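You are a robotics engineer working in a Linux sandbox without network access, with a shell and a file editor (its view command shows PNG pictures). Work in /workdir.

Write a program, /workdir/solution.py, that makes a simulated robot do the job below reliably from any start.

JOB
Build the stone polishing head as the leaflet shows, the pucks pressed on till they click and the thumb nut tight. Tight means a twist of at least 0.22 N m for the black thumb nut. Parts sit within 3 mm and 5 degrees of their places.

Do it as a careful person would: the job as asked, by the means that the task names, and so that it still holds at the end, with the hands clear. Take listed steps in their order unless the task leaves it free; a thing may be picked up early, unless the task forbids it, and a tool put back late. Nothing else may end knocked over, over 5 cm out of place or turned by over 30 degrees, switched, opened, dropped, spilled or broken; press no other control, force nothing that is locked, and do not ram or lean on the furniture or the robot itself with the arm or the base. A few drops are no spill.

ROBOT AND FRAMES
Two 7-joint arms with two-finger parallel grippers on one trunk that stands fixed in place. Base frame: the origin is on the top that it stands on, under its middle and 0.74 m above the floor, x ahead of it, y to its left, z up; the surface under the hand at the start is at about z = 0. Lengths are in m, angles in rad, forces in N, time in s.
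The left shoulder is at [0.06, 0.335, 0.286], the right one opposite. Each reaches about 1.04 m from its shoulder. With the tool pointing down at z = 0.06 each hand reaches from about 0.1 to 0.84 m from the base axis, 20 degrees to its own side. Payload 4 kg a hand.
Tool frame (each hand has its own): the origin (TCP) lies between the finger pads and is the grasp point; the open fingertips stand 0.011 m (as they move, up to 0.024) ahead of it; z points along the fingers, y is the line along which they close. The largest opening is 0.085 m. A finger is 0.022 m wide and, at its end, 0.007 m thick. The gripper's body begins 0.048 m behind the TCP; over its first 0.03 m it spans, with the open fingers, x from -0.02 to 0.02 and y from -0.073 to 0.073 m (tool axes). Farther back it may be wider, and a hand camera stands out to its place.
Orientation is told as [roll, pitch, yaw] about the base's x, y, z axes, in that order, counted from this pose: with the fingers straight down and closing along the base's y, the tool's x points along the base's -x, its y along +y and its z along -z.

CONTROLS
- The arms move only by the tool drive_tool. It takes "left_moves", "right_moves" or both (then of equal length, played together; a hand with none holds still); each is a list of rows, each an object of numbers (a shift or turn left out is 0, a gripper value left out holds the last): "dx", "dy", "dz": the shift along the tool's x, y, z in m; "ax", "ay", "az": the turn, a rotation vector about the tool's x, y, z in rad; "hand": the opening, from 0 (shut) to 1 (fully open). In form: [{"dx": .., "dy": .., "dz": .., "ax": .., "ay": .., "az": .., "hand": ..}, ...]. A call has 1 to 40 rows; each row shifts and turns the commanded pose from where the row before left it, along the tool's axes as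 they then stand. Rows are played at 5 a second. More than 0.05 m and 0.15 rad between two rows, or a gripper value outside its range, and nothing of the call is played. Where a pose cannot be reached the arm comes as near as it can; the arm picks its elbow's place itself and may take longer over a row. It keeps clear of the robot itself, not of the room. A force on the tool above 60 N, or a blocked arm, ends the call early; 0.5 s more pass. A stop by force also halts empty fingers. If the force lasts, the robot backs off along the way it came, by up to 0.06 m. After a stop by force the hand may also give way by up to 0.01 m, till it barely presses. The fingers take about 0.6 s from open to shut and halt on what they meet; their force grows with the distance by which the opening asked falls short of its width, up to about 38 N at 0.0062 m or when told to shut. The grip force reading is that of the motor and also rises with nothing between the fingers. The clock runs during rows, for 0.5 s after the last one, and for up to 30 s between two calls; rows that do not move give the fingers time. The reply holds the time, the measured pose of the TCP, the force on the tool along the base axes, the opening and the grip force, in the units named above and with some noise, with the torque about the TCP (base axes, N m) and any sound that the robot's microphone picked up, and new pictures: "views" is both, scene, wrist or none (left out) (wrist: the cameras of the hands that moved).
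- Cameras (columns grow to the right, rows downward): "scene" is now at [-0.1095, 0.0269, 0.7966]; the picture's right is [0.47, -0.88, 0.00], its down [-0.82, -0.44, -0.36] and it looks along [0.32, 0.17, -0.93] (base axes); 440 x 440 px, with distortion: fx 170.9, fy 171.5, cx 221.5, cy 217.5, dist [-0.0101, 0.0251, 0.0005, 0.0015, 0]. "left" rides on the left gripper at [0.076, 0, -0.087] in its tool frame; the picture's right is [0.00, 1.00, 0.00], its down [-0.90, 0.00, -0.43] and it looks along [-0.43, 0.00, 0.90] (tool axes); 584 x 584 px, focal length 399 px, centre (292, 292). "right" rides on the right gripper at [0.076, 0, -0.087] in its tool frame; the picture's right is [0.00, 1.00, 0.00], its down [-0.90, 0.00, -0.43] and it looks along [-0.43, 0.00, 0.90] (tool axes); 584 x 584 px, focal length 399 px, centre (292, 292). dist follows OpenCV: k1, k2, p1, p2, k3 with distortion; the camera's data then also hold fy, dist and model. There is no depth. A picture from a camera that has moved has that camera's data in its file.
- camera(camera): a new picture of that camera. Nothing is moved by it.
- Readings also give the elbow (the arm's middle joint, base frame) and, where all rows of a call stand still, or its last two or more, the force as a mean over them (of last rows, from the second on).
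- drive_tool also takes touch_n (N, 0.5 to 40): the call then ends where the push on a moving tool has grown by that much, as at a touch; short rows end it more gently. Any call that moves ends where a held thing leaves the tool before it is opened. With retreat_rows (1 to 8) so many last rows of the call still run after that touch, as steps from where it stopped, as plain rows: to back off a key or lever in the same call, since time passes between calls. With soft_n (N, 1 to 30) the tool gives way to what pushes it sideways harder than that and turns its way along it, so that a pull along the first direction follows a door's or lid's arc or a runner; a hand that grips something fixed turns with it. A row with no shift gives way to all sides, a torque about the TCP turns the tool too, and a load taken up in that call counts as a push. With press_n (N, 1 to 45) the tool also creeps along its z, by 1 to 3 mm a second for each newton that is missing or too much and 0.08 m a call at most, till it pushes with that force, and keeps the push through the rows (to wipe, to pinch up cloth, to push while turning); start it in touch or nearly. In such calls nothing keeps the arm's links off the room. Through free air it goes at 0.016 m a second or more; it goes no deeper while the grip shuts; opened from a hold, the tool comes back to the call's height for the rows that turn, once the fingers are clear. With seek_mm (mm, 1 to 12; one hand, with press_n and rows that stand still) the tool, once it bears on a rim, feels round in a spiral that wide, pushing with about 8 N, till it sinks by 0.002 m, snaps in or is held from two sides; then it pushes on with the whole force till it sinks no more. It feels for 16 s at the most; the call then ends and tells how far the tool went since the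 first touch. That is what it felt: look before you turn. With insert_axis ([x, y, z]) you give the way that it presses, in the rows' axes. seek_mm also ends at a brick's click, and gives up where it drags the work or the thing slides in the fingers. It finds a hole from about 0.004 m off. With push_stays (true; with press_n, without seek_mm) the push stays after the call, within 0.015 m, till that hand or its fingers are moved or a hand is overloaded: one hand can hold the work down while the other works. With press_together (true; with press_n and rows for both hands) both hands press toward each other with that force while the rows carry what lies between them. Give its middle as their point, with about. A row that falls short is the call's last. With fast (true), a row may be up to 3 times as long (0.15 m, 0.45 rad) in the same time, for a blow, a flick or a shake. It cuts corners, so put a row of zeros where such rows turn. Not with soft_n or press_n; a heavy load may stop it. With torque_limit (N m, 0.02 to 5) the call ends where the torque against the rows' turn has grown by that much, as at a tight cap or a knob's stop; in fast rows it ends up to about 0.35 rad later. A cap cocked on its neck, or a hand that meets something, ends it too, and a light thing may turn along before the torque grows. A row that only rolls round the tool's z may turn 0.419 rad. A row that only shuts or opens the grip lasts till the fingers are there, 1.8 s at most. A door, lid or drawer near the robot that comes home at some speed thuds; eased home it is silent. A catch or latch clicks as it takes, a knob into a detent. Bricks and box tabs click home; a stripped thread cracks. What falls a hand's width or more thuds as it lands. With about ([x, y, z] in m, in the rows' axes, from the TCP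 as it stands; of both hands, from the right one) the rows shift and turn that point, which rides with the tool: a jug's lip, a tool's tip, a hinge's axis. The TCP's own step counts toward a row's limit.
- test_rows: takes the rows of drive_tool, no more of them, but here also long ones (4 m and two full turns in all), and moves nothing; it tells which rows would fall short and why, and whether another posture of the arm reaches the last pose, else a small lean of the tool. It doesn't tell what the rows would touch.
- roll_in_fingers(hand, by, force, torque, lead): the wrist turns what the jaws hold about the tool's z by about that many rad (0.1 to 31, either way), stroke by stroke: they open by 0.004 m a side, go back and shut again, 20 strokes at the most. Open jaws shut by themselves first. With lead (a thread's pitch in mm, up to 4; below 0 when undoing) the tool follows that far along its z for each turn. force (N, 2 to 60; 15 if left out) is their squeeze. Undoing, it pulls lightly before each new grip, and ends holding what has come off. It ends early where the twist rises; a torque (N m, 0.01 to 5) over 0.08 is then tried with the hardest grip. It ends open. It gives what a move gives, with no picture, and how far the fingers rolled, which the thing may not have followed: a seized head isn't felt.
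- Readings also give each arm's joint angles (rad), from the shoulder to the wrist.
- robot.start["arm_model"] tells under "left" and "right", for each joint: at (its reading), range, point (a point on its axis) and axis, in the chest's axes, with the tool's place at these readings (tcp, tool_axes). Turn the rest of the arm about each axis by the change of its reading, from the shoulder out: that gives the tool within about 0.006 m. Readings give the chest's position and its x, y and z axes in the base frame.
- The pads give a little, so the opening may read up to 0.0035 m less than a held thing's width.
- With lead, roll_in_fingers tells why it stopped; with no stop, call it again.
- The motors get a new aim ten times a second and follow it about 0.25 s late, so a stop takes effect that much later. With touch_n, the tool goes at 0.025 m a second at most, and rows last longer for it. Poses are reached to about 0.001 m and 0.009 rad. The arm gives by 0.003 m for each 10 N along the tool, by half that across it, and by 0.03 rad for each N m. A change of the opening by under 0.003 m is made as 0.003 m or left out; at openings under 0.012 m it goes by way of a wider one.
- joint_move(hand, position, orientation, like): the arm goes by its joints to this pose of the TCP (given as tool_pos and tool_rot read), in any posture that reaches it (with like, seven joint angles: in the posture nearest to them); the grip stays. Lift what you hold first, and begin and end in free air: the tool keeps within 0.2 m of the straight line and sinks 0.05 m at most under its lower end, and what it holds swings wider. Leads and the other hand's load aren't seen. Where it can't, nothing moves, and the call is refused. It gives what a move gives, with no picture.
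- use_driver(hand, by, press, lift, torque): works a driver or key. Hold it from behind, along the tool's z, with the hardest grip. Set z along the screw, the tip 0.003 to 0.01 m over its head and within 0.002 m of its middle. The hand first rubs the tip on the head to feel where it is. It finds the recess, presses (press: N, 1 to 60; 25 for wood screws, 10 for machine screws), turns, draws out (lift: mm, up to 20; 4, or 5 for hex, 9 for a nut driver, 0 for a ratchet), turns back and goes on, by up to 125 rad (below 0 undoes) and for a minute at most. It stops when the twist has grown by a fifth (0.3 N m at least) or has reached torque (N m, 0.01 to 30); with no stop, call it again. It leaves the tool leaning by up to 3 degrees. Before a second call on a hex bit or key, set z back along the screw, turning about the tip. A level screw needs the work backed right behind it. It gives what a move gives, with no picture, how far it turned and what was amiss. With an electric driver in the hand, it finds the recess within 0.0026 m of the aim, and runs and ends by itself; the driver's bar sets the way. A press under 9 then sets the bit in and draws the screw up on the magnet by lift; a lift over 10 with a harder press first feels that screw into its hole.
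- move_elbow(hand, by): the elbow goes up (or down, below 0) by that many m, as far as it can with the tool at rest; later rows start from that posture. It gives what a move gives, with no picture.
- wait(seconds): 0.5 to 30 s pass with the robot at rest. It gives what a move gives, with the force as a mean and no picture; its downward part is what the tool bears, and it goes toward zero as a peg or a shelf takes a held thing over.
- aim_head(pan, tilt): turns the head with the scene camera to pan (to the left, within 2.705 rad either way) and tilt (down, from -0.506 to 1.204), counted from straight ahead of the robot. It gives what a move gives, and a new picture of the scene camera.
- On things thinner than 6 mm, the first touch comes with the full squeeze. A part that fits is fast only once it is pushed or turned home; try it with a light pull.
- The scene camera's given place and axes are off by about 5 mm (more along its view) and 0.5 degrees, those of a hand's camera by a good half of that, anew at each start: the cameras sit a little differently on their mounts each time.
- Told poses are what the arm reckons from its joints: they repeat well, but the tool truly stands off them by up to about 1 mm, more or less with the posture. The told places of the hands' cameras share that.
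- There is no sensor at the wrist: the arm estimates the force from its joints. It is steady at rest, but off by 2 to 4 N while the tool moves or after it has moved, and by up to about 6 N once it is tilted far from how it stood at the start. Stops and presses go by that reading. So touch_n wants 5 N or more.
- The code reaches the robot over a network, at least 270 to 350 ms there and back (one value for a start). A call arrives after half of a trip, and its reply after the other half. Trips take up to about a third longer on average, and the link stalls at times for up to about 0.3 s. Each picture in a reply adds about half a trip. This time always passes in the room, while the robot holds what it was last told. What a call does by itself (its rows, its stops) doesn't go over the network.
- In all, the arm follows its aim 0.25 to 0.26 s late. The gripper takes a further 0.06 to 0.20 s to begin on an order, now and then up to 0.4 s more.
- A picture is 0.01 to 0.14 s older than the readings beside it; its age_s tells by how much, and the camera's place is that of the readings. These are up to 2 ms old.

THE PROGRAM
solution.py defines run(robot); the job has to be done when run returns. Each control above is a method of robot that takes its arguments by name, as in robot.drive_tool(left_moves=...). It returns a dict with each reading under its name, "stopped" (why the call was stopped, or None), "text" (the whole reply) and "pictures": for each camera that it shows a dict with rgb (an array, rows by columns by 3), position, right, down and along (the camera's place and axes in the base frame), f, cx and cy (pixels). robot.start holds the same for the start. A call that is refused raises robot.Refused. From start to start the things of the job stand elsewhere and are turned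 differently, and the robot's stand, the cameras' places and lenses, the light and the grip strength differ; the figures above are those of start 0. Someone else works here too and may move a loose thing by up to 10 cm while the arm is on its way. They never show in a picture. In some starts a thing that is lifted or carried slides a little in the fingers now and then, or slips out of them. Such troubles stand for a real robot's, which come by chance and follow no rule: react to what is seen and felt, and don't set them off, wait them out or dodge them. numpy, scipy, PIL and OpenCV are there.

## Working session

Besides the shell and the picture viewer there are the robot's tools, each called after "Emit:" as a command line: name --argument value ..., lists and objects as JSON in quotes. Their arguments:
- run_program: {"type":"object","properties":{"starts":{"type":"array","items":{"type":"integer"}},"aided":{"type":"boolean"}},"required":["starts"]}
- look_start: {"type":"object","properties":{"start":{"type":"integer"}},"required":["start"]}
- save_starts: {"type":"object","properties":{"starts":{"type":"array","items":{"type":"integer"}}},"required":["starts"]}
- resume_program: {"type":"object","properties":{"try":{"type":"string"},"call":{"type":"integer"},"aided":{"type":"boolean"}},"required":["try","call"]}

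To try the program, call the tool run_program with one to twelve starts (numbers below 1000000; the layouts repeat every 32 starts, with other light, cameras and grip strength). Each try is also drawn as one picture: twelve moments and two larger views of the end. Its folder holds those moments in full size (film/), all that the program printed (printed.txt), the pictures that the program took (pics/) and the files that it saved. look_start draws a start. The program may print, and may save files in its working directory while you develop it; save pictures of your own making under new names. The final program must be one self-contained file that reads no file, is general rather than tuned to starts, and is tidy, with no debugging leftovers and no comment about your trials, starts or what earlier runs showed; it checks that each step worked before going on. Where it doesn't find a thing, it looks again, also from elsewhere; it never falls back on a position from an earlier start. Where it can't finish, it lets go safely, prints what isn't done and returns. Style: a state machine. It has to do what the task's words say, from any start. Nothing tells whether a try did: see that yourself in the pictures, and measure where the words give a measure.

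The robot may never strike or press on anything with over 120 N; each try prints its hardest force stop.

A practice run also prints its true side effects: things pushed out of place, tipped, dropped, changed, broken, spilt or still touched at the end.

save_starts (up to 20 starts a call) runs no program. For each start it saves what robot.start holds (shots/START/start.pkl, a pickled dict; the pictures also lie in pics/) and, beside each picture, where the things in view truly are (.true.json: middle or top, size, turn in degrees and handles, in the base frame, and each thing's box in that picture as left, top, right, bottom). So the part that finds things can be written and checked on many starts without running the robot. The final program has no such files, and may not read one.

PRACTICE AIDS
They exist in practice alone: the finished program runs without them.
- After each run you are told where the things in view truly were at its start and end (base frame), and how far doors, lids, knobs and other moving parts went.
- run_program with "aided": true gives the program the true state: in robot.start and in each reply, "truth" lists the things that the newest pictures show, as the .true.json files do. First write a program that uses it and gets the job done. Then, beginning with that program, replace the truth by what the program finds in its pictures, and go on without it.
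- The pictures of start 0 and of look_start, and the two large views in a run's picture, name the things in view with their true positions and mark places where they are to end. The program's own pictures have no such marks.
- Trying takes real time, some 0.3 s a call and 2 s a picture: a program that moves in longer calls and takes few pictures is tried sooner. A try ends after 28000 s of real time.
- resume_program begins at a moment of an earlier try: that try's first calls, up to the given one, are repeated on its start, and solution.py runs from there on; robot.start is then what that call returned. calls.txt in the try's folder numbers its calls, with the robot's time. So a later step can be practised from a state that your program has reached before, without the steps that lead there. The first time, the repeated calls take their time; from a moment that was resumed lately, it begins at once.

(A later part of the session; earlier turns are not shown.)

View /workdir/dev/m.png

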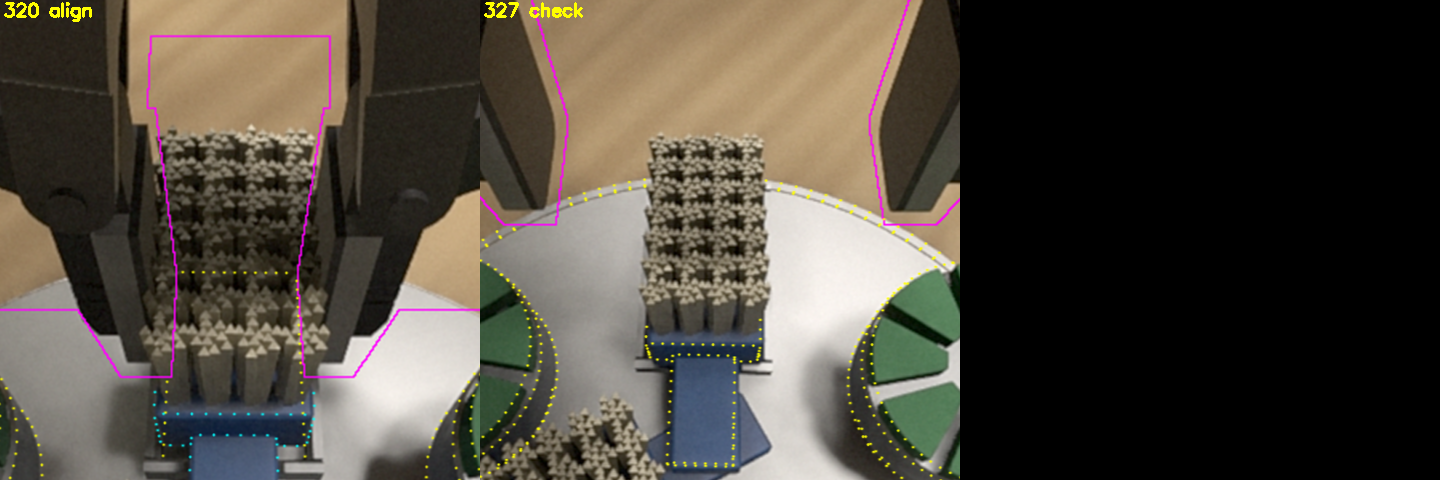

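```bash
cd /workdir; wc -l src/*.py; cat src/a_model.py
```

```text
  322 src/a_model.py
  339 src/b_vision.py
  255 src/c_arm.py
  216 src/d_table.py
  262 src/e_plan.py
  469 src/f_job.py
 1863 total
"""Builds the stone polishing head in the order of its leaflet.

Cushion rings and pucks go on the pegs of the drive disc, brush blocks in its
pockets, washer and thumb nut on its stud, and the splash ring round its rim.
Things are found by colour and then located by fitting their edges in the hand
cameras' pictures.  The class Job at the end is the state machine.

Lengths are in m and angles in rad.  A place is a 4 x 4 matrix in the base
frame.  A hand pose is [x, y, z, heading, tilt]: heading is the direction of the
hand's camera side, and tilt leans the wrist to that side about the line along
which the fingers close, so that a part held with a tilt still stays level.
"""
import contextlib
import itertools
from collections import namedtuple

import cv2
import numpy as np
from scipy import ndimage
from scipy.spatial import ConvexHull
from scipy.spatial.transform import Rotation

MM = 0.001
TURN = 2 * np.pi


# ------------------------------------------------------------------ geometry

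def wrap(angle, period=TURN):
    return (angle + period / 2) % period - period / 2


def excess(value, limit):
    return np.maximum(value - limit, 0)


def direction(angle):
    return np.stack([np.cos(angle), np.sin(angle)], axis=-1)


def length(vectors):
    return np.linalg.norm(vectors, axis=-1)


def unit(vectors):
    return vectors / np.maximum(length(vectors), 1e-12)[..., None]


def bearing(vectors):
    return np.arctan2(vectors[..., 1], vectors[..., 0])


def make_place(position, axes):
    place = np.tile(np.eye(4), np.shape(axes)[:-2] + (1, 1))
    place[..., :3, :3], place[..., :3, 3] = axes, position
    return place


def offset(step):
    """The place given by a shift (step[:3]) and a rotation vector (step[3:])."""
    return make_place(step[:3], Rotation.from_rotvec(step[3:]).as_matrix())


def level(x=0.0, y=0.0, z=0.0, yaw=0.0):
    return offset([x, y, z, 0.0, 0.0, yaw])


def apply(place, points):
    return points @ place[:3, :3].T + place[:3, 3]


def inverse(place):
    return np.linalg.inv(place)


def yaw_of(place):
    return bearing(place[:3, 0])


def circle(radius, z, count):
    return np.c_[np.reshape(radius, (-1, 1)) * direction(np.arange(count) * TURN / count), np.full(count, z)]


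def lattice(*axes):
    return np.array(list(itertools.product(*axes)), float)


# -------------------------------------------------------------------- shapes

class Shape:
    """A thing in its own frame (origin in the middle of its foot), built from sizes in mm.

    It consists of points on its edges, solids that hide such points, and marks:
    points that show a known colour.
    """

    def __init__(self):
        self.points = np.zeros((0, 3))
        self.tangents = np.zeros((0, 3))
        self.solids = []
        self.marks = []

    def loop(self, points):
        tangents = np.roll(points, -1, axis=0) - np.roll(points, 1, axis=0)
        return self._edge(points, tangents)

    def rim(self, radius, z):
        return self.loop(circle(radius, z, int(np.clip(3 * radius, 20, 140))))

    def line(self, start, end):
        span = np.subtract(end, start)
        count = max(2, int(length(span) / 2.5))
        shares = (np.arange(count) + 0.7) / (count + 0.4)
        return self._edge(start + np.outer(shares, span), np.tile(span, (count, 1)))

    def _edge(self, points, tangents):
        self.points = np.vstack([self.points, points * MM])
        self.tangents = np.vstack([self.tangents, unit(tangents)])
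        return self

    def tube(self, inner, outer, bottom, top):
        self.solids.append((np.eye(4), True, np.array([inner or -9, bottom]) * MM, np.array([outer, top]) * MM))
        return self

    def block(self, low, high):
        self.solids.append((np.eye(4), False, np.array(low) * MM, np.array(high) * MM))
        return self

    def box_edges(self, low, high):
        for start, end in itertools.combinations(lattice(*zip(low, high)), 2):
            if np.count_nonzero(end - start) == 1:
                self.line(start, end)
        return self

    def mark(self, colour, *points):
        self.marks.append((colour, np.vstack(points) * MM))
        return self

    def add(self, other, place):
        self.points = np.vstack([self.points, apply(place, other.points)])
        self.tangents = np.vstack([self.tangents, other.tangents @ place[:3, :3].T])
        self.solids += [(into @ inverse(place), *rest) for into, *rest in other.solids]
        return self

    def contains(self, points):
        inside = np.zeros(points.shape[:-1], bool)
        for into, is_round, low, high in self.solids:
            local = apply(into, points)
            if is_round:
                local = np.stack([length(local[..., :2]), local[..., 2]], axis=-1)
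            inside |= ((local > low + 0.1 * MM) & (local < high - 0.1 * MM)).all(axis=-1)
        return inside

    def hides(self, points, eye):
        """Which of the points the solids hide from the eye (both in the shape's frame)."""
        steps = np.r_[0.8, 1.5, np.arange(2.5, 62, 2.5)] * MM
        return self.contains(points[:, None] + unit(eye - points)[:, None] * steps[:, None]).any(axis=1)

    def faces(self, inner, bottom, top):
        """Points on the outside of the solids beyond a radius and between two heights, and the normals there."""
        ticks = [np.arange(low - 3.2 * MM, high + 4 * MM, MM) for low, high in zip(self.points.min(0), self.points.max(0))]
        grid = np.stack(np.meshgrid(*ticks, indexing='ij'), axis=-1)
        inside = self.contains(grid)
        wanted = (length(grid[..., :2]) > inner) & (grid[..., 2] > bottom) & (grid[..., 2] < top)
        outer = inside & ~ndimage.binary_erosion(inside) & wanted
        normals = -unit(np.stack(np.gradient(ndimage.gaussian_filter(inside.astype(float), 1)), axis=-1)[outer])
        return grid[outer] + 0.5 * MM * normals, normals

    def top(self, points):
        """How high the shape stands over these points of its ground plane."""
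        top = np.zeros(points.shape[:-1])
        for into, is_round, low, high in self.solids:
            local = points @ into[:2, :2].T + into[:2, 3]
            local = length(local)[..., None] if is_round else local
            inside = ((local >= low[:-1]) & (local <= high[:-1])).all(axis=-1)
            top = np.maximum(top, inside * (high[-1] - into[2, 3]))
        return top

    def corners(self):
        """Sets of points whose hulls together enclose the solids."""
        for into, is_round, low, high in self.solids:
            if is_round:
                rims = np.stack([circle(max(radius, 0), z, 32) for radius, z in lattice(*zip(low, high))], axis=1)
                yield from apply(inverse(into), np.hstack([rims, np.roll(rims, 1, axis=0)]))
            else:
                yield apply(inverse(into), lattice(*zip(low, high)))


def ring_shape():
    shape = Shape().rim(21.7, 9.8).rim(21.7, 0.3).rim(8.6, 9.2).rim(8.6, 0.8).tube(8.6, 21.7, 0.8, 9.2)
    return shape.mark('red', circle(12, 10, 10), circle(19, 10, 16)).mark('wood', circle(27, 0, 24))


def puck_shape():
    shape = Shape().rim(24.3, 22).rim(25, 0).rim(25, 15.6).tube(0, 25, 0, 15.6).tube(8, 24.3, 15.6, 22)
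    return shape.mark('green', circle(15, 22, 13), circle(21, 22, 19)).mark('wood', circle(30, 0, 24))


def brush_shape():
    base, tongue = ((-24, -14, 0), (24, 14, 14)), ((-51, -8, 0), (-24, 8, 5))
    shape = Shape().box_edges(*base).box_edges(*tongue).block(*base).block(*tongue)
    shape.block((-23, -13, 14), (23, 13, 34))
    shape.mark('blue', lattice((-48, -42, -36, -30), (-5, 0, 5), (5,)),
               lattice((-18, -6, 6, 18), (-14, 14), (8,)), lattice((24,), (-8, 0, 8), (8,)))
    shape.mark('bristle', lattice((-18, -9, 0, 9, 18), (-9, 0, 9), (34,)))
    return shape.mark('wood', lattice((-20, -7, 7, 20), (-19, 19), (0,)), lattice((29,), (-10, 0, 10), (0,)),
                      lattice((-48, -39, -30), (-14, 14), (0,)), lattice((-57,), (-5, 5), (0,)))


def washer_shape():
    shape = Shape().rim(27.8, 8.8).rim(28, 0).rim(4.6, 9).tube(4.6, 27.8, 0, 8.8)
    return shape.mark('brass', circle(10, 9, 8), circle(24, 9, 20)).mark('wood', circle(33, 0, 24))


def nut_shape():
    lobes = 15.8 + np.cos(6 * np.arange(54) * TURN / 54)
    shape = Shape().loop(circle(lobes - 0.8, 15.8, 54)).loop(circle(lobes, 0.8, 54)).rim(7.3, 16).rim(4.4, 15.6)
    shape.tube(0, 14, 0.8, 15.6).mark('dark', circle(12, 16, 18)).mark('brass', circle(6.1, 16, 10))
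    return shape.mark('wood', circle(22, 0, 24))


def splash_shape():
    shape = Shape().rim(107, 28).rim(100.7, 28).rim(107, 0).rim(100.7, 0).tube(100.7, 107, 0, 28)
    return shape.mark('brass', circle(104, 28, 60)).mark('wood', circle(116, 0, 30), circle(88, 0, 30))


PLATE = 18 * MM
PEGS = [level(yaw=k * TURN / 3) @ level(70 * MM, 0, PLATE) for k in range(3)]
POCKETS = [level(yaw=(k + 0.5) * TURN / 3) @ level(68 * MM, 0, PLATE) for k in range(3)]


def disc_shape():
    shape = Shape().rim(108, 7).rim(98.5, 18).rim(100, 16.5).tube(0, 108, 0, 7).tube(0, 100, 7, 16.5)
    shape.tube(0, 98.5, 16.5, 18).rim(3, 43).tube(0, 4, 18, 42)
    peg = Shape().rim(6, 20).rim(8, 18).rim(8, 0).tube(0, 8, 0, 18).tube(0, 6, 18, 20)
    pocket = Shape().block((24.6, -17.6, 0), (27.6, 17.6, 6)).line((24.6, -14, 0), (24.6, 14, 0))
    for side in (-1, 1):
        near, far = sorted((14.6 * side, 17.6 * side))
        pocket.block((-27.6, near, 0), (24.6, far, 4))
        pocket.line((-24, near, 0), (24, near, 0)).line((-24, far, 0), (24, far, 0))
    for peg_place, pocket_place in zip(PEGS, POCKETS):
        shape.add(peg, peg_place).add(pocket, pocket_place)
    shape.mark('steel', circle(35, 18, 12), circle(96, 18, 36), circle(105, 7, 24))
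    return shape.mark('wood', circle(116, 0, 48))


def leaflet_top(points):
    """How high a leaflet on its stand is; x runs back from the middle of its front edge."""
    depth, side = np.moveaxis(points, -1, 0)
    return ((depth > 0) & (depth < 0.195) & (abs(side) < 0.212)) * np.minimum(0.006 + 1.74 * depth, 0.268)


# radius: of the whole thing.  period: the turn after which it looks the same (0 if round).
# patch: colour, inner and outer radius and height of the patch by which it is spotted.
# band: the heights between which it has that colour.  width: between the fingers.
# squeeze: the opening asked for to hold it (rubber must stay round).  tips: how high over its
# foot the fingertips stay.
Kind = namedtuple('Kind', 'name shape radius period patch band width squeeze tips')
DISC = Kind('drive disc', disc_shape(), 0.108, TURN, ('steel', 0.0, 0.104, 0.014), None, None, None, None)
RING = Kind('cushion ring', ring_shape(), 0.022, 0, ('red', 0.009, 0.021, 0.007), (0, 0.01), 0.044, 0.041, 0.0018)
PUCK = Kind('puck', puck_shape(), 0.025, 0, ('green', 0.009, 0.024, 0.021), (0.017, 0.022), 0.05, 0, 0.003)
BRUSH = Kind('brush block', brush_shape(), 0.028, TURN, ('blue', 0.0, 0.007, 0.006), (0, 0.014), 0.028, 0, 0.007)
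WASHER = Kind('washer', washer_shape(), 0.028, 0, ('brass', 0.006, 0.027, 0.007), (0, 0.009), 0.056, 0, 0.0018)
NUT = Kind('thumb nut', nut_shape(), 0.017, TURN / 6, ('dark', 0.008, 0.016, 0.012), (0, 0.016), 0.032, 0, 0.0045)
SPLASH = Kind('splash ring', splash_shape(), 0.107, 0, ('brass', 0.1, 0.108, 0.022), (0, 0.028), 0.0063, 0, 0.014)
PARTS = (SPLASH, RING, PUCK, BRUSH, WASHER, NUT)
SPLASH_WALL = 0.1039

# site: the part's place on the disc.  entry and stop: the heights of its foot where it meets
# its guide and where it comes to bear.
Step = namedtuple('Step', 'kind site entry stop')
STEPS = ([Step(RING, peg, 0.038, 0.018) for peg in PEGS]
         + [Step(PUCK, peg @ level(z=0.010), 0.038, 0.029) for peg in PEGS]
         + [Step(BRUSH, pocket, 0.024, 0.018) for pocket in POCKETS]
         + [Step(WASHER, level(z=0.0235), 0.043, 0.0235),
            Step(NUT, level(z=0.033), 0.043, 0.040),
            Step(SPLASH, level(z=0.007), 0.018, 0.007)])
THREAD_PITCH = 0.00125


# ---------------------------------------------------------------------- hand

FULL_OPENING = 0.085
FINGER_HALF_WIDTH = 0.011
CAMERA = make_place((0.076, 0, -0.087), np.transpose([(0, 1, 0), (-0.903, 0, -0.430), (-0.430, 0, 0.903)]))


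def tip_reach(opening):
    """How far the fingertips stand ahead of the TCP."""
    return np.sqrt(0.0567 ** 2 - (opening / 2 - 0.0055) ** 2) - 0.032


def finger_pieces(opening):
    """The fingers, their links and the palm as tapered boxes (8 corners each) in the tool frame."""
    tip, pad = tip_reach(opening), opening / 2
    finger = np.vstack([lattice((-0.011, 0.011), (pad, pad + 0.007), (tip,)),
                        lattice((-0.012, 0.012), (pad, pad + 0.013), (tip - 0.038,))])
    links = np.vstack([lattice((-0.02, 0.02), (pad + 0.002, pad + 0.032), (tip - 0.034,)),
                       lattice((-0.02, 0.02), (0.008, 0.075), (-0.06,))])
    palm = lattice((-0.02, 0.02), (-0.03, 0.03), (-0.048, -0.06))
    return [finger, finger * [1, -1, 1], links, links * [1, -1, 1], palm]


HAND_BODY = [lattice((-0.036, 0.036), (-0.04, 0.04), (-0.062, -0.33)),
             lattice((-0.022, 0.022), (-0.075, 0.075), (-0.06, -0.095)),
             lattice((0.036, 0.096), (-0.03, 0.03), (-0.082, -0.17)),
             lattice((-0.06, -0.036), (-0.03, 0.03), (-0.072, -0.118))]


def skin(corners, spacing):
    """Points spread over the faces of a tapered box."""
    cube = corners.reshape(2, 2, 2, 3)
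    counts = [int(length(np.diff(cube, axis=axis)).max() / spacing) + 2 for axis in range(3)]
    shares = lattice(*[np.linspace(0, 1, count) for count in counts])
    shares = shares[(shares % 1 == 0).any(axis=1)]
    return np.einsum('na,nb,nc,abcd->nd', *np.stack([1 - shares.T, shares.T], axis=-1), cube)


def hand_points(opening):
    pieces = finger_pieces(opening) + HAND_BODY
    spacings = (0.008, 0.008, 0.02, 0.02) + (0.04,) * 5
    return np.vstack([skin(piece, spacing) for piece, spacing in zip(pieces, spacings)])
```

```bash
cd /workdir; cat src/f_job.py
```

```text
# ------------------------------------------------------------- state machine

MOST_SETBACKS = 16  # while one part is on its way; searches and set-downs count too
TIGHT = 0.33  # N m: the twist that the nut has to bear, with a margin for the reading


class Job:
    """Each state is a method that does one stage of the work and returns the next state."""

    def __init__(self, robot):
        self.body = Body(robot)
        self.table = Table(self.body.arms)
        self.planner = Planner(self.table)
        self.todo = list(STEPS)
        self.arm = None  # the arm at work; the other one is parked
        self.plan = None
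        self.held = None  # the place of the held part in the tool frame
        self.held_share = 0.0  # how well its edges fitted at the grasp
        self.seat = 0.0  # the height at which it should come to bear
        self.left_at = None  # the tool's place, and the part's in it, when the fingers last opened
        self.lost_at = None  # the point near which a part has gone missing
        self.tamps = 0
        self.viewpoints = []
        self.setbacks = 0

    # Helpers.

    @property
    def kind(self):
        return self.plan.thing.kind

    @property
    def part(self):
        return self.arm.place @ self.held

    def out_of_patience(self):
        self.setbacks += 1
        return self.setbacks > MOST_SETBACKS

    def use(self, arm):
        if arm is not self.arm:
            self.park()
            self.arm = arm
            arm.jump(self.planner.ready_pose(arm))

    def park(self):
        if self.arm is not None:
            self.go(self.planner.ready_pose(self.arm))
            self.arm.jump(self.planner.rest_pose(self.arm))
            self.arm = None

    def go(self, pose):
        """Takes the empty hand to a pose, by way of the ready pose if there is no other way."""
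        arm, ready = self.arm, self.planner.ready_pose(self.arm)
        legs = self.planner.errand(arm, arm.pose, pose, arm.opening)
        if legs is None:
            arm.follow(self.planner.errand(arm, arm.pose, ready, arm.opening))
            legs = self.planner.errand(arm, ready, pose, arm.opening)
        arm.follow(legs)

    def look(self):
        """Takes a picture and brings the map of the table up to date with it."""
        view = self.arm.look()
        self.table.map_wood(view)
        self.table.note(view)
        return view

    def has_grip(self):
        """Whether the fingers press on something of the part's width, now or once they have settled."""
        def presses():
            return self.arm.reading('finger_force') > 1 and abs(self.arm.opening - self.kind.width) < 0.0035

        if not presses():
            self.arm.pause()
        return presses()

    def check_grip(self):
        if not self.has_grip():
            raise Setback(f'the {self.kind.name} is not between the fingers')

    def take_hold(self):
        if self.kind.squeeze:
            self.arm.grip(self.kind.squeeze + 0.005)
        self.arm.grip(self.kind.squeeze)
        self.check_grip()

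    def pick_up(self):
        """From over a part, goes down to it and takes hold of it."""
        arm, pick = self.arm, self.plan.pick
        arm.move(pose_place(raised(pick, HOVER - 0.01)))
        if arm.lower(arm.place[2, 3] - pick[2] - 0.003):
            raise Setback(f'the fingers met something on the way to the {self.kind.name}')
        arm.move(pose_place(pick))
        self.take_hold()
        self.held = inverse(arm.place) @ pose_place(pick) @ inverse(pose_place(self.plan.hold))

    def let_go(self):
        self.left_at, self.held = (self.arm.place, self.held), None
        self.arm.grip(self.kind.width + RELEASE_PLAY)
        self.arm.rise(HOVER)

    def find_in_hand(self, view, span, sigma):
        """Measures how the part lies in the fingers; x is the hand's heading and z is up.  Gives the fit."""
        tool = self.arm.place
        frame = level(*tool[:3, 3], self.arm.pose[3])
        local = inverse(frame) @ self.part
        squash = np.diag([1, self.arm.opening / RING.width if self.kind is RING else 1, 1, 1])
        found = fit(view, Shape().add(self.kind.shape, squash @ local), frame, span, sigma)
        return Fit(inverse(tool) @ found.place @ local, found.share)

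    def track_in_hand(self, view):
        """Follows a part that slides in the fingers, which it mostly does under its own weight."""
        self.check_grip()
        found = self.find_in_hand(view, (0, 0, 0.007, 0, 0, 0), (0.0001, 0.0003, 0.005, 0.002, 0.006, 0.002))
        if found.share < 0.7 * self.held_share and self.kind is not BRUSH:  # Too little of a brush is in view.
            loose = self.find_in_hand(view, (0.008, 0, 0.008, 0, 0.2, 0), (0.005, 0.001, 0.005, 0.01, 0.2, 0.01))
            found = loose if loose.share > found.share + 0.2 else found
        if found.share > 0.7 * self.held_share:
            self.held = found.place

    def find_disc(self, view, part):
        """Gives the disc's place as this view has it, round the part at the given place."""
        clear = view.without(part, self.kind.shape.corners(), 4)
        for span in ((0.003, 0.003, 0.0015, 0, 0, 0), (0.008, 0.008, 0, 0, 0, 0.08)):
            found = fit(view, self.table.head, self.table.disc, span, (0.003, 0.003, 0.001, 0.002, 0.002, 0.02), clear)
            if found.share > 0.38:
                self.table.disc = level(*found.place[:2, 3], 0, yaw_of(found.place))
                return found.place
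        self.table.lose(Thing(DISC, self.table.disc, 0))
        self.arm.calibrated = False
        raise Setback('the drive disc is not where it was')

    def bring(self, goal, height):
        """Shifts and turns the hand till the part is level and that high over a place."""
        yaw = yaw_of(goal if self.kind is BRUSH else self.part)
        self.arm.move(level(*goal[:2, 3], height, yaw) @ inverse(self.held), pace=0.012, touch_n=10)

    def stroke(self, centre, angle):
        """Turns the nut by up to that angle under a light push, and opens the fingers.

        Gives the angle by which the hand has turned and the twist that the nut bore at the end.
        """
        arm, heading = self.arm, self.arm.pose[3]
        arm.move(level(z=-0.0025) @ arm.place)
        end = level(*centre, angle / TURN * THREAD_PITCH, angle) @ level(*-centre) @ arm.place
        if arm.swing(centre, angle, end, torque_limit=0.4)['stopped']:
            arm.swing(centre, -0.08)
        else:
            arm.move(level(z=0.0025) @ arm.place)
        twist = arm.reading('torque')[2]
        arm.grip(NUT.width + RELEASE_PLAY)
        return (arm.pose[3] - heading - 0.3) % -TURN + 0.3, twist - arm.reading('torque')[2]

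    # States.

    def survey(self):
        """Looks all round from high up with both hands, and maps the table and what lies on it."""
        arms = sorted(self.body.arms, key=lambda arm: arm.side * arm.place[1, 3])
        for arm in arms:
            arm.rise(max(0.36 - arm.place[2, 3], 0))
        for arm in arms:
            arm.jump(self.planner.ready_pose(arm, -2.35))
        views = []
        for arm in arms:
            pictures = [arm.picture()]
            for twist in (-0.78, 0.78, 2.35):
                arm.move(pose_place(self.planner.ready_pose(arm, twist)))
                pictures.append(arm.picture())
            arm.tone = wood_tone([picture for picture, _ in pictures])
            views += [arm.view(*picture) for picture in pictures]
        for view in views:
            self.table.map_wood(view)
        self.table.map_furniture()
        self.table.note(*views)
        for arm in arms:
            arm.jump(self.planner.rest_pose(arm))
        self.table.surveyed = True
        return self.choose

    def choose(self):
        """Plans how to get the next part of the leaflet to its place."""
        if not self.todo:
            return self.finish
        if self.lost_at is not None:
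            return self.retrieve
        if self.table.disc is None:
            return self.search
        kind = self.todo[0].kind
        steps = [step for step in self.todo if step.kind is kind]
        self.plan = self.planner.plan(self.table.all_of(kind), steps, self.arm)
        if self.plan is None:
            return self.search
        self.use(self.plan.arm)
        return self.approach if self.arm.calibrated else self.calibrate

    def search(self):
        """Looks from a new side at where a missing thing is most likely to be."""
        arm, pose = self.planner.viewpoint(self.arm, self.viewpoints)
        if self.out_of_patience() or arm is None:
            return self.give_up
        self.viewpoints.append(pose)
        self.use(arm)
        self.go(pose)
        self.look()
        return self.choose

    def retrieve(self):
        """Looks from several sides for a part that has gone missing; it may lean or lie on something."""
        kind, point, self.lost_at, views = self.todo[0].kind, self.lost_at, None, []
        poses = self.planner.studies(self.arm, Thing(DISC, level(*point[:2], 0.04), 0))
        while len(self.table.all_of(kind)) < sum(step.kind is kind for step in self.todo):
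            if not poses:
                thing = self.table.astray(views, kind, point)
                self.plan = thing and self.planner.rescue(thing, self.arm)
                return self.choose if self.plan is None else self.salvage
            self.go(poses.pop(0))
            views.append(self.look())
        return self.choose

    def salvage(self):
        """Takes a part from where it leans or lies on something, to set it down level."""
        self.lost_at = self.plan.thing.place[:3, 3]
        self.use(self.plan.arm)
        self.arm.grip(self.kind.width + self.plan.play)
        self.go(raised(self.plan.pick, HOVER))
        self.pick_up()
        self.lost_at = None
        return self.carry

    def calibrate(self):
        """Finds how the camera sits on this hand from views of one thing, best the disc, from several sides."""
        options = [(thing, self.planner.studies(self.arm, thing))
                   for thing in (Thing(DISC, self.table.disc, 0), self.plan.thing)]
        thing, poses = max(options, key=lambda option: min(len(option[1]), 3))
        shape, turn = self.table.shape_of(thing.kind), 0.1 * bool(thing.kind.period)
        views, places = [], []
        for pose in poses:
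            self.go(pose)
            view = self.arm.look()
            found = fit_at_any_depth(view, thing.kind, shape, thing.place)
            if found.share > 0.45:
                views.append(view)
                places.append(found.place)
        if len(views) >= 2:
            mount, place, share = fit_mount(views, shape, places, thing.place, turn)
            if share > 0.45:
                self.arm.mount, self.arm.calibrated = mount, True
                place = level(*place[:2, 3], 0, yaw_of(place))
                if thing.kind is DISC:
                    self.table.disc = place
                else:
                    self.table.add(thing._replace(place=place))
                return self.choose
        self.table.lose(thing)
        raise Setback(f'the {thing.kind.name} is not where it was')

    def approach(self):
        """Takes the hand over the part, and makes sure of the part's place from there."""
        thing, kind = self.plan.thing, self.kind
        self.arm.grip(kind.width + self.plan.play)
        self.go(raised(self.plan.pick, HOVER))
        view = self.look()
        if kind is BRUSH and any(overlap(thing, other) and abs(wrap(yaw_of(other.place) - yaw_of(thing.place))) > 0.3
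                                 for other in self.table.all_of(kind)):
            raise Setback(f'the {kind.name} lies otherwise than it seemed')
        turn = 0.15 * bool(kind.period)
        score, place = match(view, kind.shape, thing.place, 0.012, 0.001, np.unique([-turn, 0, turn]), least=0.2)
        if kind is NUT:
            place = best_turn(view, kind.shape, place, kind.period)
        found = fit(view, kind.shape, place, (0.002, 0.002, 0.0015, 0, 0, turn), (0.003, 0.003, 0.001, 0, 0, turn))
        found.place[2, 3] = 0
        if score < 0.4 or found.share < 0.35:
            self.table.lose(thing)
            self.table.note(view)
            self.lost_at = thing.place[:3, 3]
            raise Setback(f'the {kind.name} is not where it was')
        pick = place_pose(found.place @ inverse(thing.place) @ pose_place(self.plan.pick))
        thing = sighting(view, kind, score, found)
        self.table.add(thing)
        if self.arm.costs(pick, hand_points(kind.width + self.plan.play), self.table.relief(thing)) == np.inf:
            raise Setback(f'there is no room for this hold on the {kind.name}')
        self.plan = self.plan._replace(thing=thing, pick=pick)
        return self.grasp

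    def grasp(self):
        """Takes the part, and measures how it lies in the fingers while it still stands on the table."""
        self.pick_up()
        self.held, self.held_share = self.find_in_hand(self.arm.look(), (0.002, 0.002, 0, 0, 0, 0),
                                                       (0.001, 0.002, 0, 0, 0, 0.02 * bool(self.kind.period)))
        self.table.remove(self.plan.thing)
        return self.carry

    def carry(self):
        self.arm.rise(0.02)
        self.arm.follow(self.planner.carriage(self.plan, self.arm.pose, self.held))
        self.check_grip()
        return self.set_down if self.plan.step is None else self.align

    def set_down(self):
        """Leaves the part on a bare spot, from where it can be taken to its place."""
        self.arm.lower(self.part[2, 3] + 0.003, pace=0.005)
        self.check_grip()
        if self.kind in PARTS and self.part[2, 3] < 0.012:
            self.table.add(Thing(self.kind, level(*self.part[:2, 3], 0, yaw_of(self.part)), self.plan.thing.worth))
        else:
            self.lost_at = self.part[:3, 3]
        self.let_go()
        return self.give_up if self.out_of_patience() else self.choose

    def align(self):
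        """Brings the part just over its place, judging both from the same pictures."""
        step = self.plan.step
        for _ in range(6):
            view = self.arm.look()
            self.track_in_hand(view)
            goal = self.find_disc(view, self.part) @ step.site
            height = goal[2, 3] - step.site[2, 3] + step.entry + 0.003
            miss, low = length(goal[:2, 3] - self.part[:2, 3]), abs(self.part[2, 3] - height) < 0.002
            if low and miss < 0.0005:
                break
            if miss > 0.002:
                self.bring(goal, max(self.part[2, 3], height))
            self.bring(goal, height)
            if low and miss < 0.001:
                break
        self.seat = goal[2, 3] - step.site[2, 3] + step.stop
        return self.insert

    def insert(self):
        """Lowers the part into its place, feeling for the way in if it is caught."""
        self.body.clicked, self.tamps = False, 0
        self.arm.lower(self.part[2, 3] - self.seat + 0.005, pace=0.002)
        if self.part[2, 3] > self.seat + 0.0015:
            self.arm.seek(12)
        self.check_grip()
        if self.part[2, 3] > self.seat + 0.0024:
            raise Setback(f'the {self.kind.name} did not go in')
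        return {PUCK.name: self.click, NUT.name: self.screw}.get(self.kind.name, self.release)

    def click(self):
        """Presses the puck home in the grip; where that slides, the fingertips have to do it from above."""
        self.arm.press(30)
        self.let_go()
        return self.check if self.body.clicked else self.tamp

    def tamp(self):
        """Pushes the part home from above with the fingertips."""
        self.tamps += 1
        self.arm.grip(0.022)
        self.arm.lower(HOVER)
        self.arm.press(26 + 10 * self.tamps if self.kind is PUCK else 10)
        self.arm.move(level(z=HOVER) @ self.left_at[0], pace=0.015)
        return self.check

    def screw(self):
        """Turns the nut down stroke by stroke, till it has twice borne the twist that makes it tight."""
        arm, start, centre = self.arm, self.arm.place, self.part[:2, 3]
        travel = max(self.part[2, 3] - self.plan.step.site[2, 3] - 0.001, 0)
        low, high = self.planner.sweep(arm, self.plan) + wrap(self.plan.put[3] - arm.pose[3])
        angle, turned, firm = 0.0, 0.0, 0
        for _ in range(80):
            stroke, twist = self.stroke(centre, low - angle)
            angle, turned = angle + stroke, turned - stroke
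            firm = firm + 1 if twist > TIGHT else 0
            if firm == 2:
                return self.release
            back = (high - angle + 0.02) // NUT.period * NUT.period if angle < low + 0.6 else 0.0
            angle += back
            sunk = min(turned / TURN * THREAD_PITCH, travel)
            arm.swing(centre, back, level(*centre, -sunk, angle) @ level(*-centre) @ start)
            self.take_hold()
            if turned > 11 * TURN:
                break
        raise Setback('the thumb nut does not get tight')

    def release(self):
        self.let_go()
        return self.check

    def check(self):
        """Makes sure from a picture that the part sits in its place, and that a puck has clicked."""
        step, kind = self.plan.step, self.kind
        self.arm.grip(kind.width + 0.035)
        if kind is SPLASH:
            for pose in self.planner.studies(self.arm, Thing(DISC, self.table.disc, 0))[-1:]:
                self.go(pose)
        view = self.arm.look()
        disc = self.find_disc(view, self.table.disc @ step.site)
        site = disc @ step.site
        if kind is NUT:
            site = best_turn(view, NUT.shape, site, NUT.period)
        found = fit(view, kind.shape, site, (0.0007, 0.0007, 0.008, 0, 0, 0),
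                    (0.0006, 0.0006, 0.005, 0.01, 0.01, 0.01 * bool(kind.period)))
        rise = (apply(inverse(site) @ found.place, kind.shape.points) - kind.shape.points)[:, 2].max()
        if found.share > 0.45 and rise < (0.0018 if kind is BRUSH else 0.0027) and (self.body.clicked or kind is not PUCK):
            self.table.mount(step, inverse(disc) @ site)
            self.todo = [other for other in self.todo if other is not step]
            self.setbacks, self.viewpoints = 0, []
            return self.choose
        return self.tamp if kind in (RING, PUCK) and self.tamps < 2 else self.retake

    def retake(self):
        """Takes hold again of a part that does not sit right: the nut to turn it on, others to take them off."""
        if self.out_of_patience():
            return self.give_up
        place, held = self.left_at
        self.go(raised(place_pose(place), HOVER))
        self.arm.grip(self.kind.width + RELEASE_PLAY)
        self.arm.lower(self.arm.place[2, 3] - place[2, 3])
        self.held = held
        self.take_hold()
        if self.kind is NUT:
            return self.screw
        raise Setback(f'the {self.kind.name} does not sit right')

    def recover(self):
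        """Gets the hand clear after a setback; a part that it still holds goes back to the table."""
        if self.out_of_patience():
            return self.give_up
        if self.arm is None:
            return self.choose if self.table.surveyed else self.survey
        plan, dropped = self.plan, self.held is not None
        if dropped and self.has_grip():
            return self.put_back
        if dropped:
            self.lost_at, self.held = self.part[:3, 3], None
            self.table.suspect(self.lost_at)
        elif plan is not None:
            self.planner.failed.append((self.arm, plan.pick))
        self.arm.grip(self.arm.opening + 0.006)
        self.arm.rise(max(CARRY + 0.06 - self.arm.place[2, 3], 0))
        return self.choose

    def put_back(self):
        """Picks a bare spot for a part that cannot go on as planned, best the one that it came from."""
        plan = self.plan
        if length(self.arm.place[:2, 3] - plan.pick[:2]) < 0.01:
            self.planner.failed.append((self.arm, plan.pick))
            return self.set_down
        self.planner.failed.append((self.arm, plan.put))
        spot = None if plan.step else self.planner.set_down(plan, self.arm, plan.hold)
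        self.plan = plan._replace(put=plan.pick if spot is None else spot, step=None)
        return self.carry

    def give_up(self):
        """Puts down what the hand holds, gets clear and tells what is left."""
        print('Not done:', ', '.join(step.kind.name for step in self.todo))
        with contextlib.suppress(Setback):
            if self.held is not None:
                self.arm.lower(max(self.part[2, 3], 0) + 0.003)
                self.let_go()
            self.park()

    def finish(self):
        self.park()
        print('The polishing head is built.')


def run(robot):
    job = Job(robot)
    state = job.survey
    while state is not None:
        try:
            state = state()
        except Setback as setback:
            print(f'{state.__name__}: {setback}')
            state = job.recover
```

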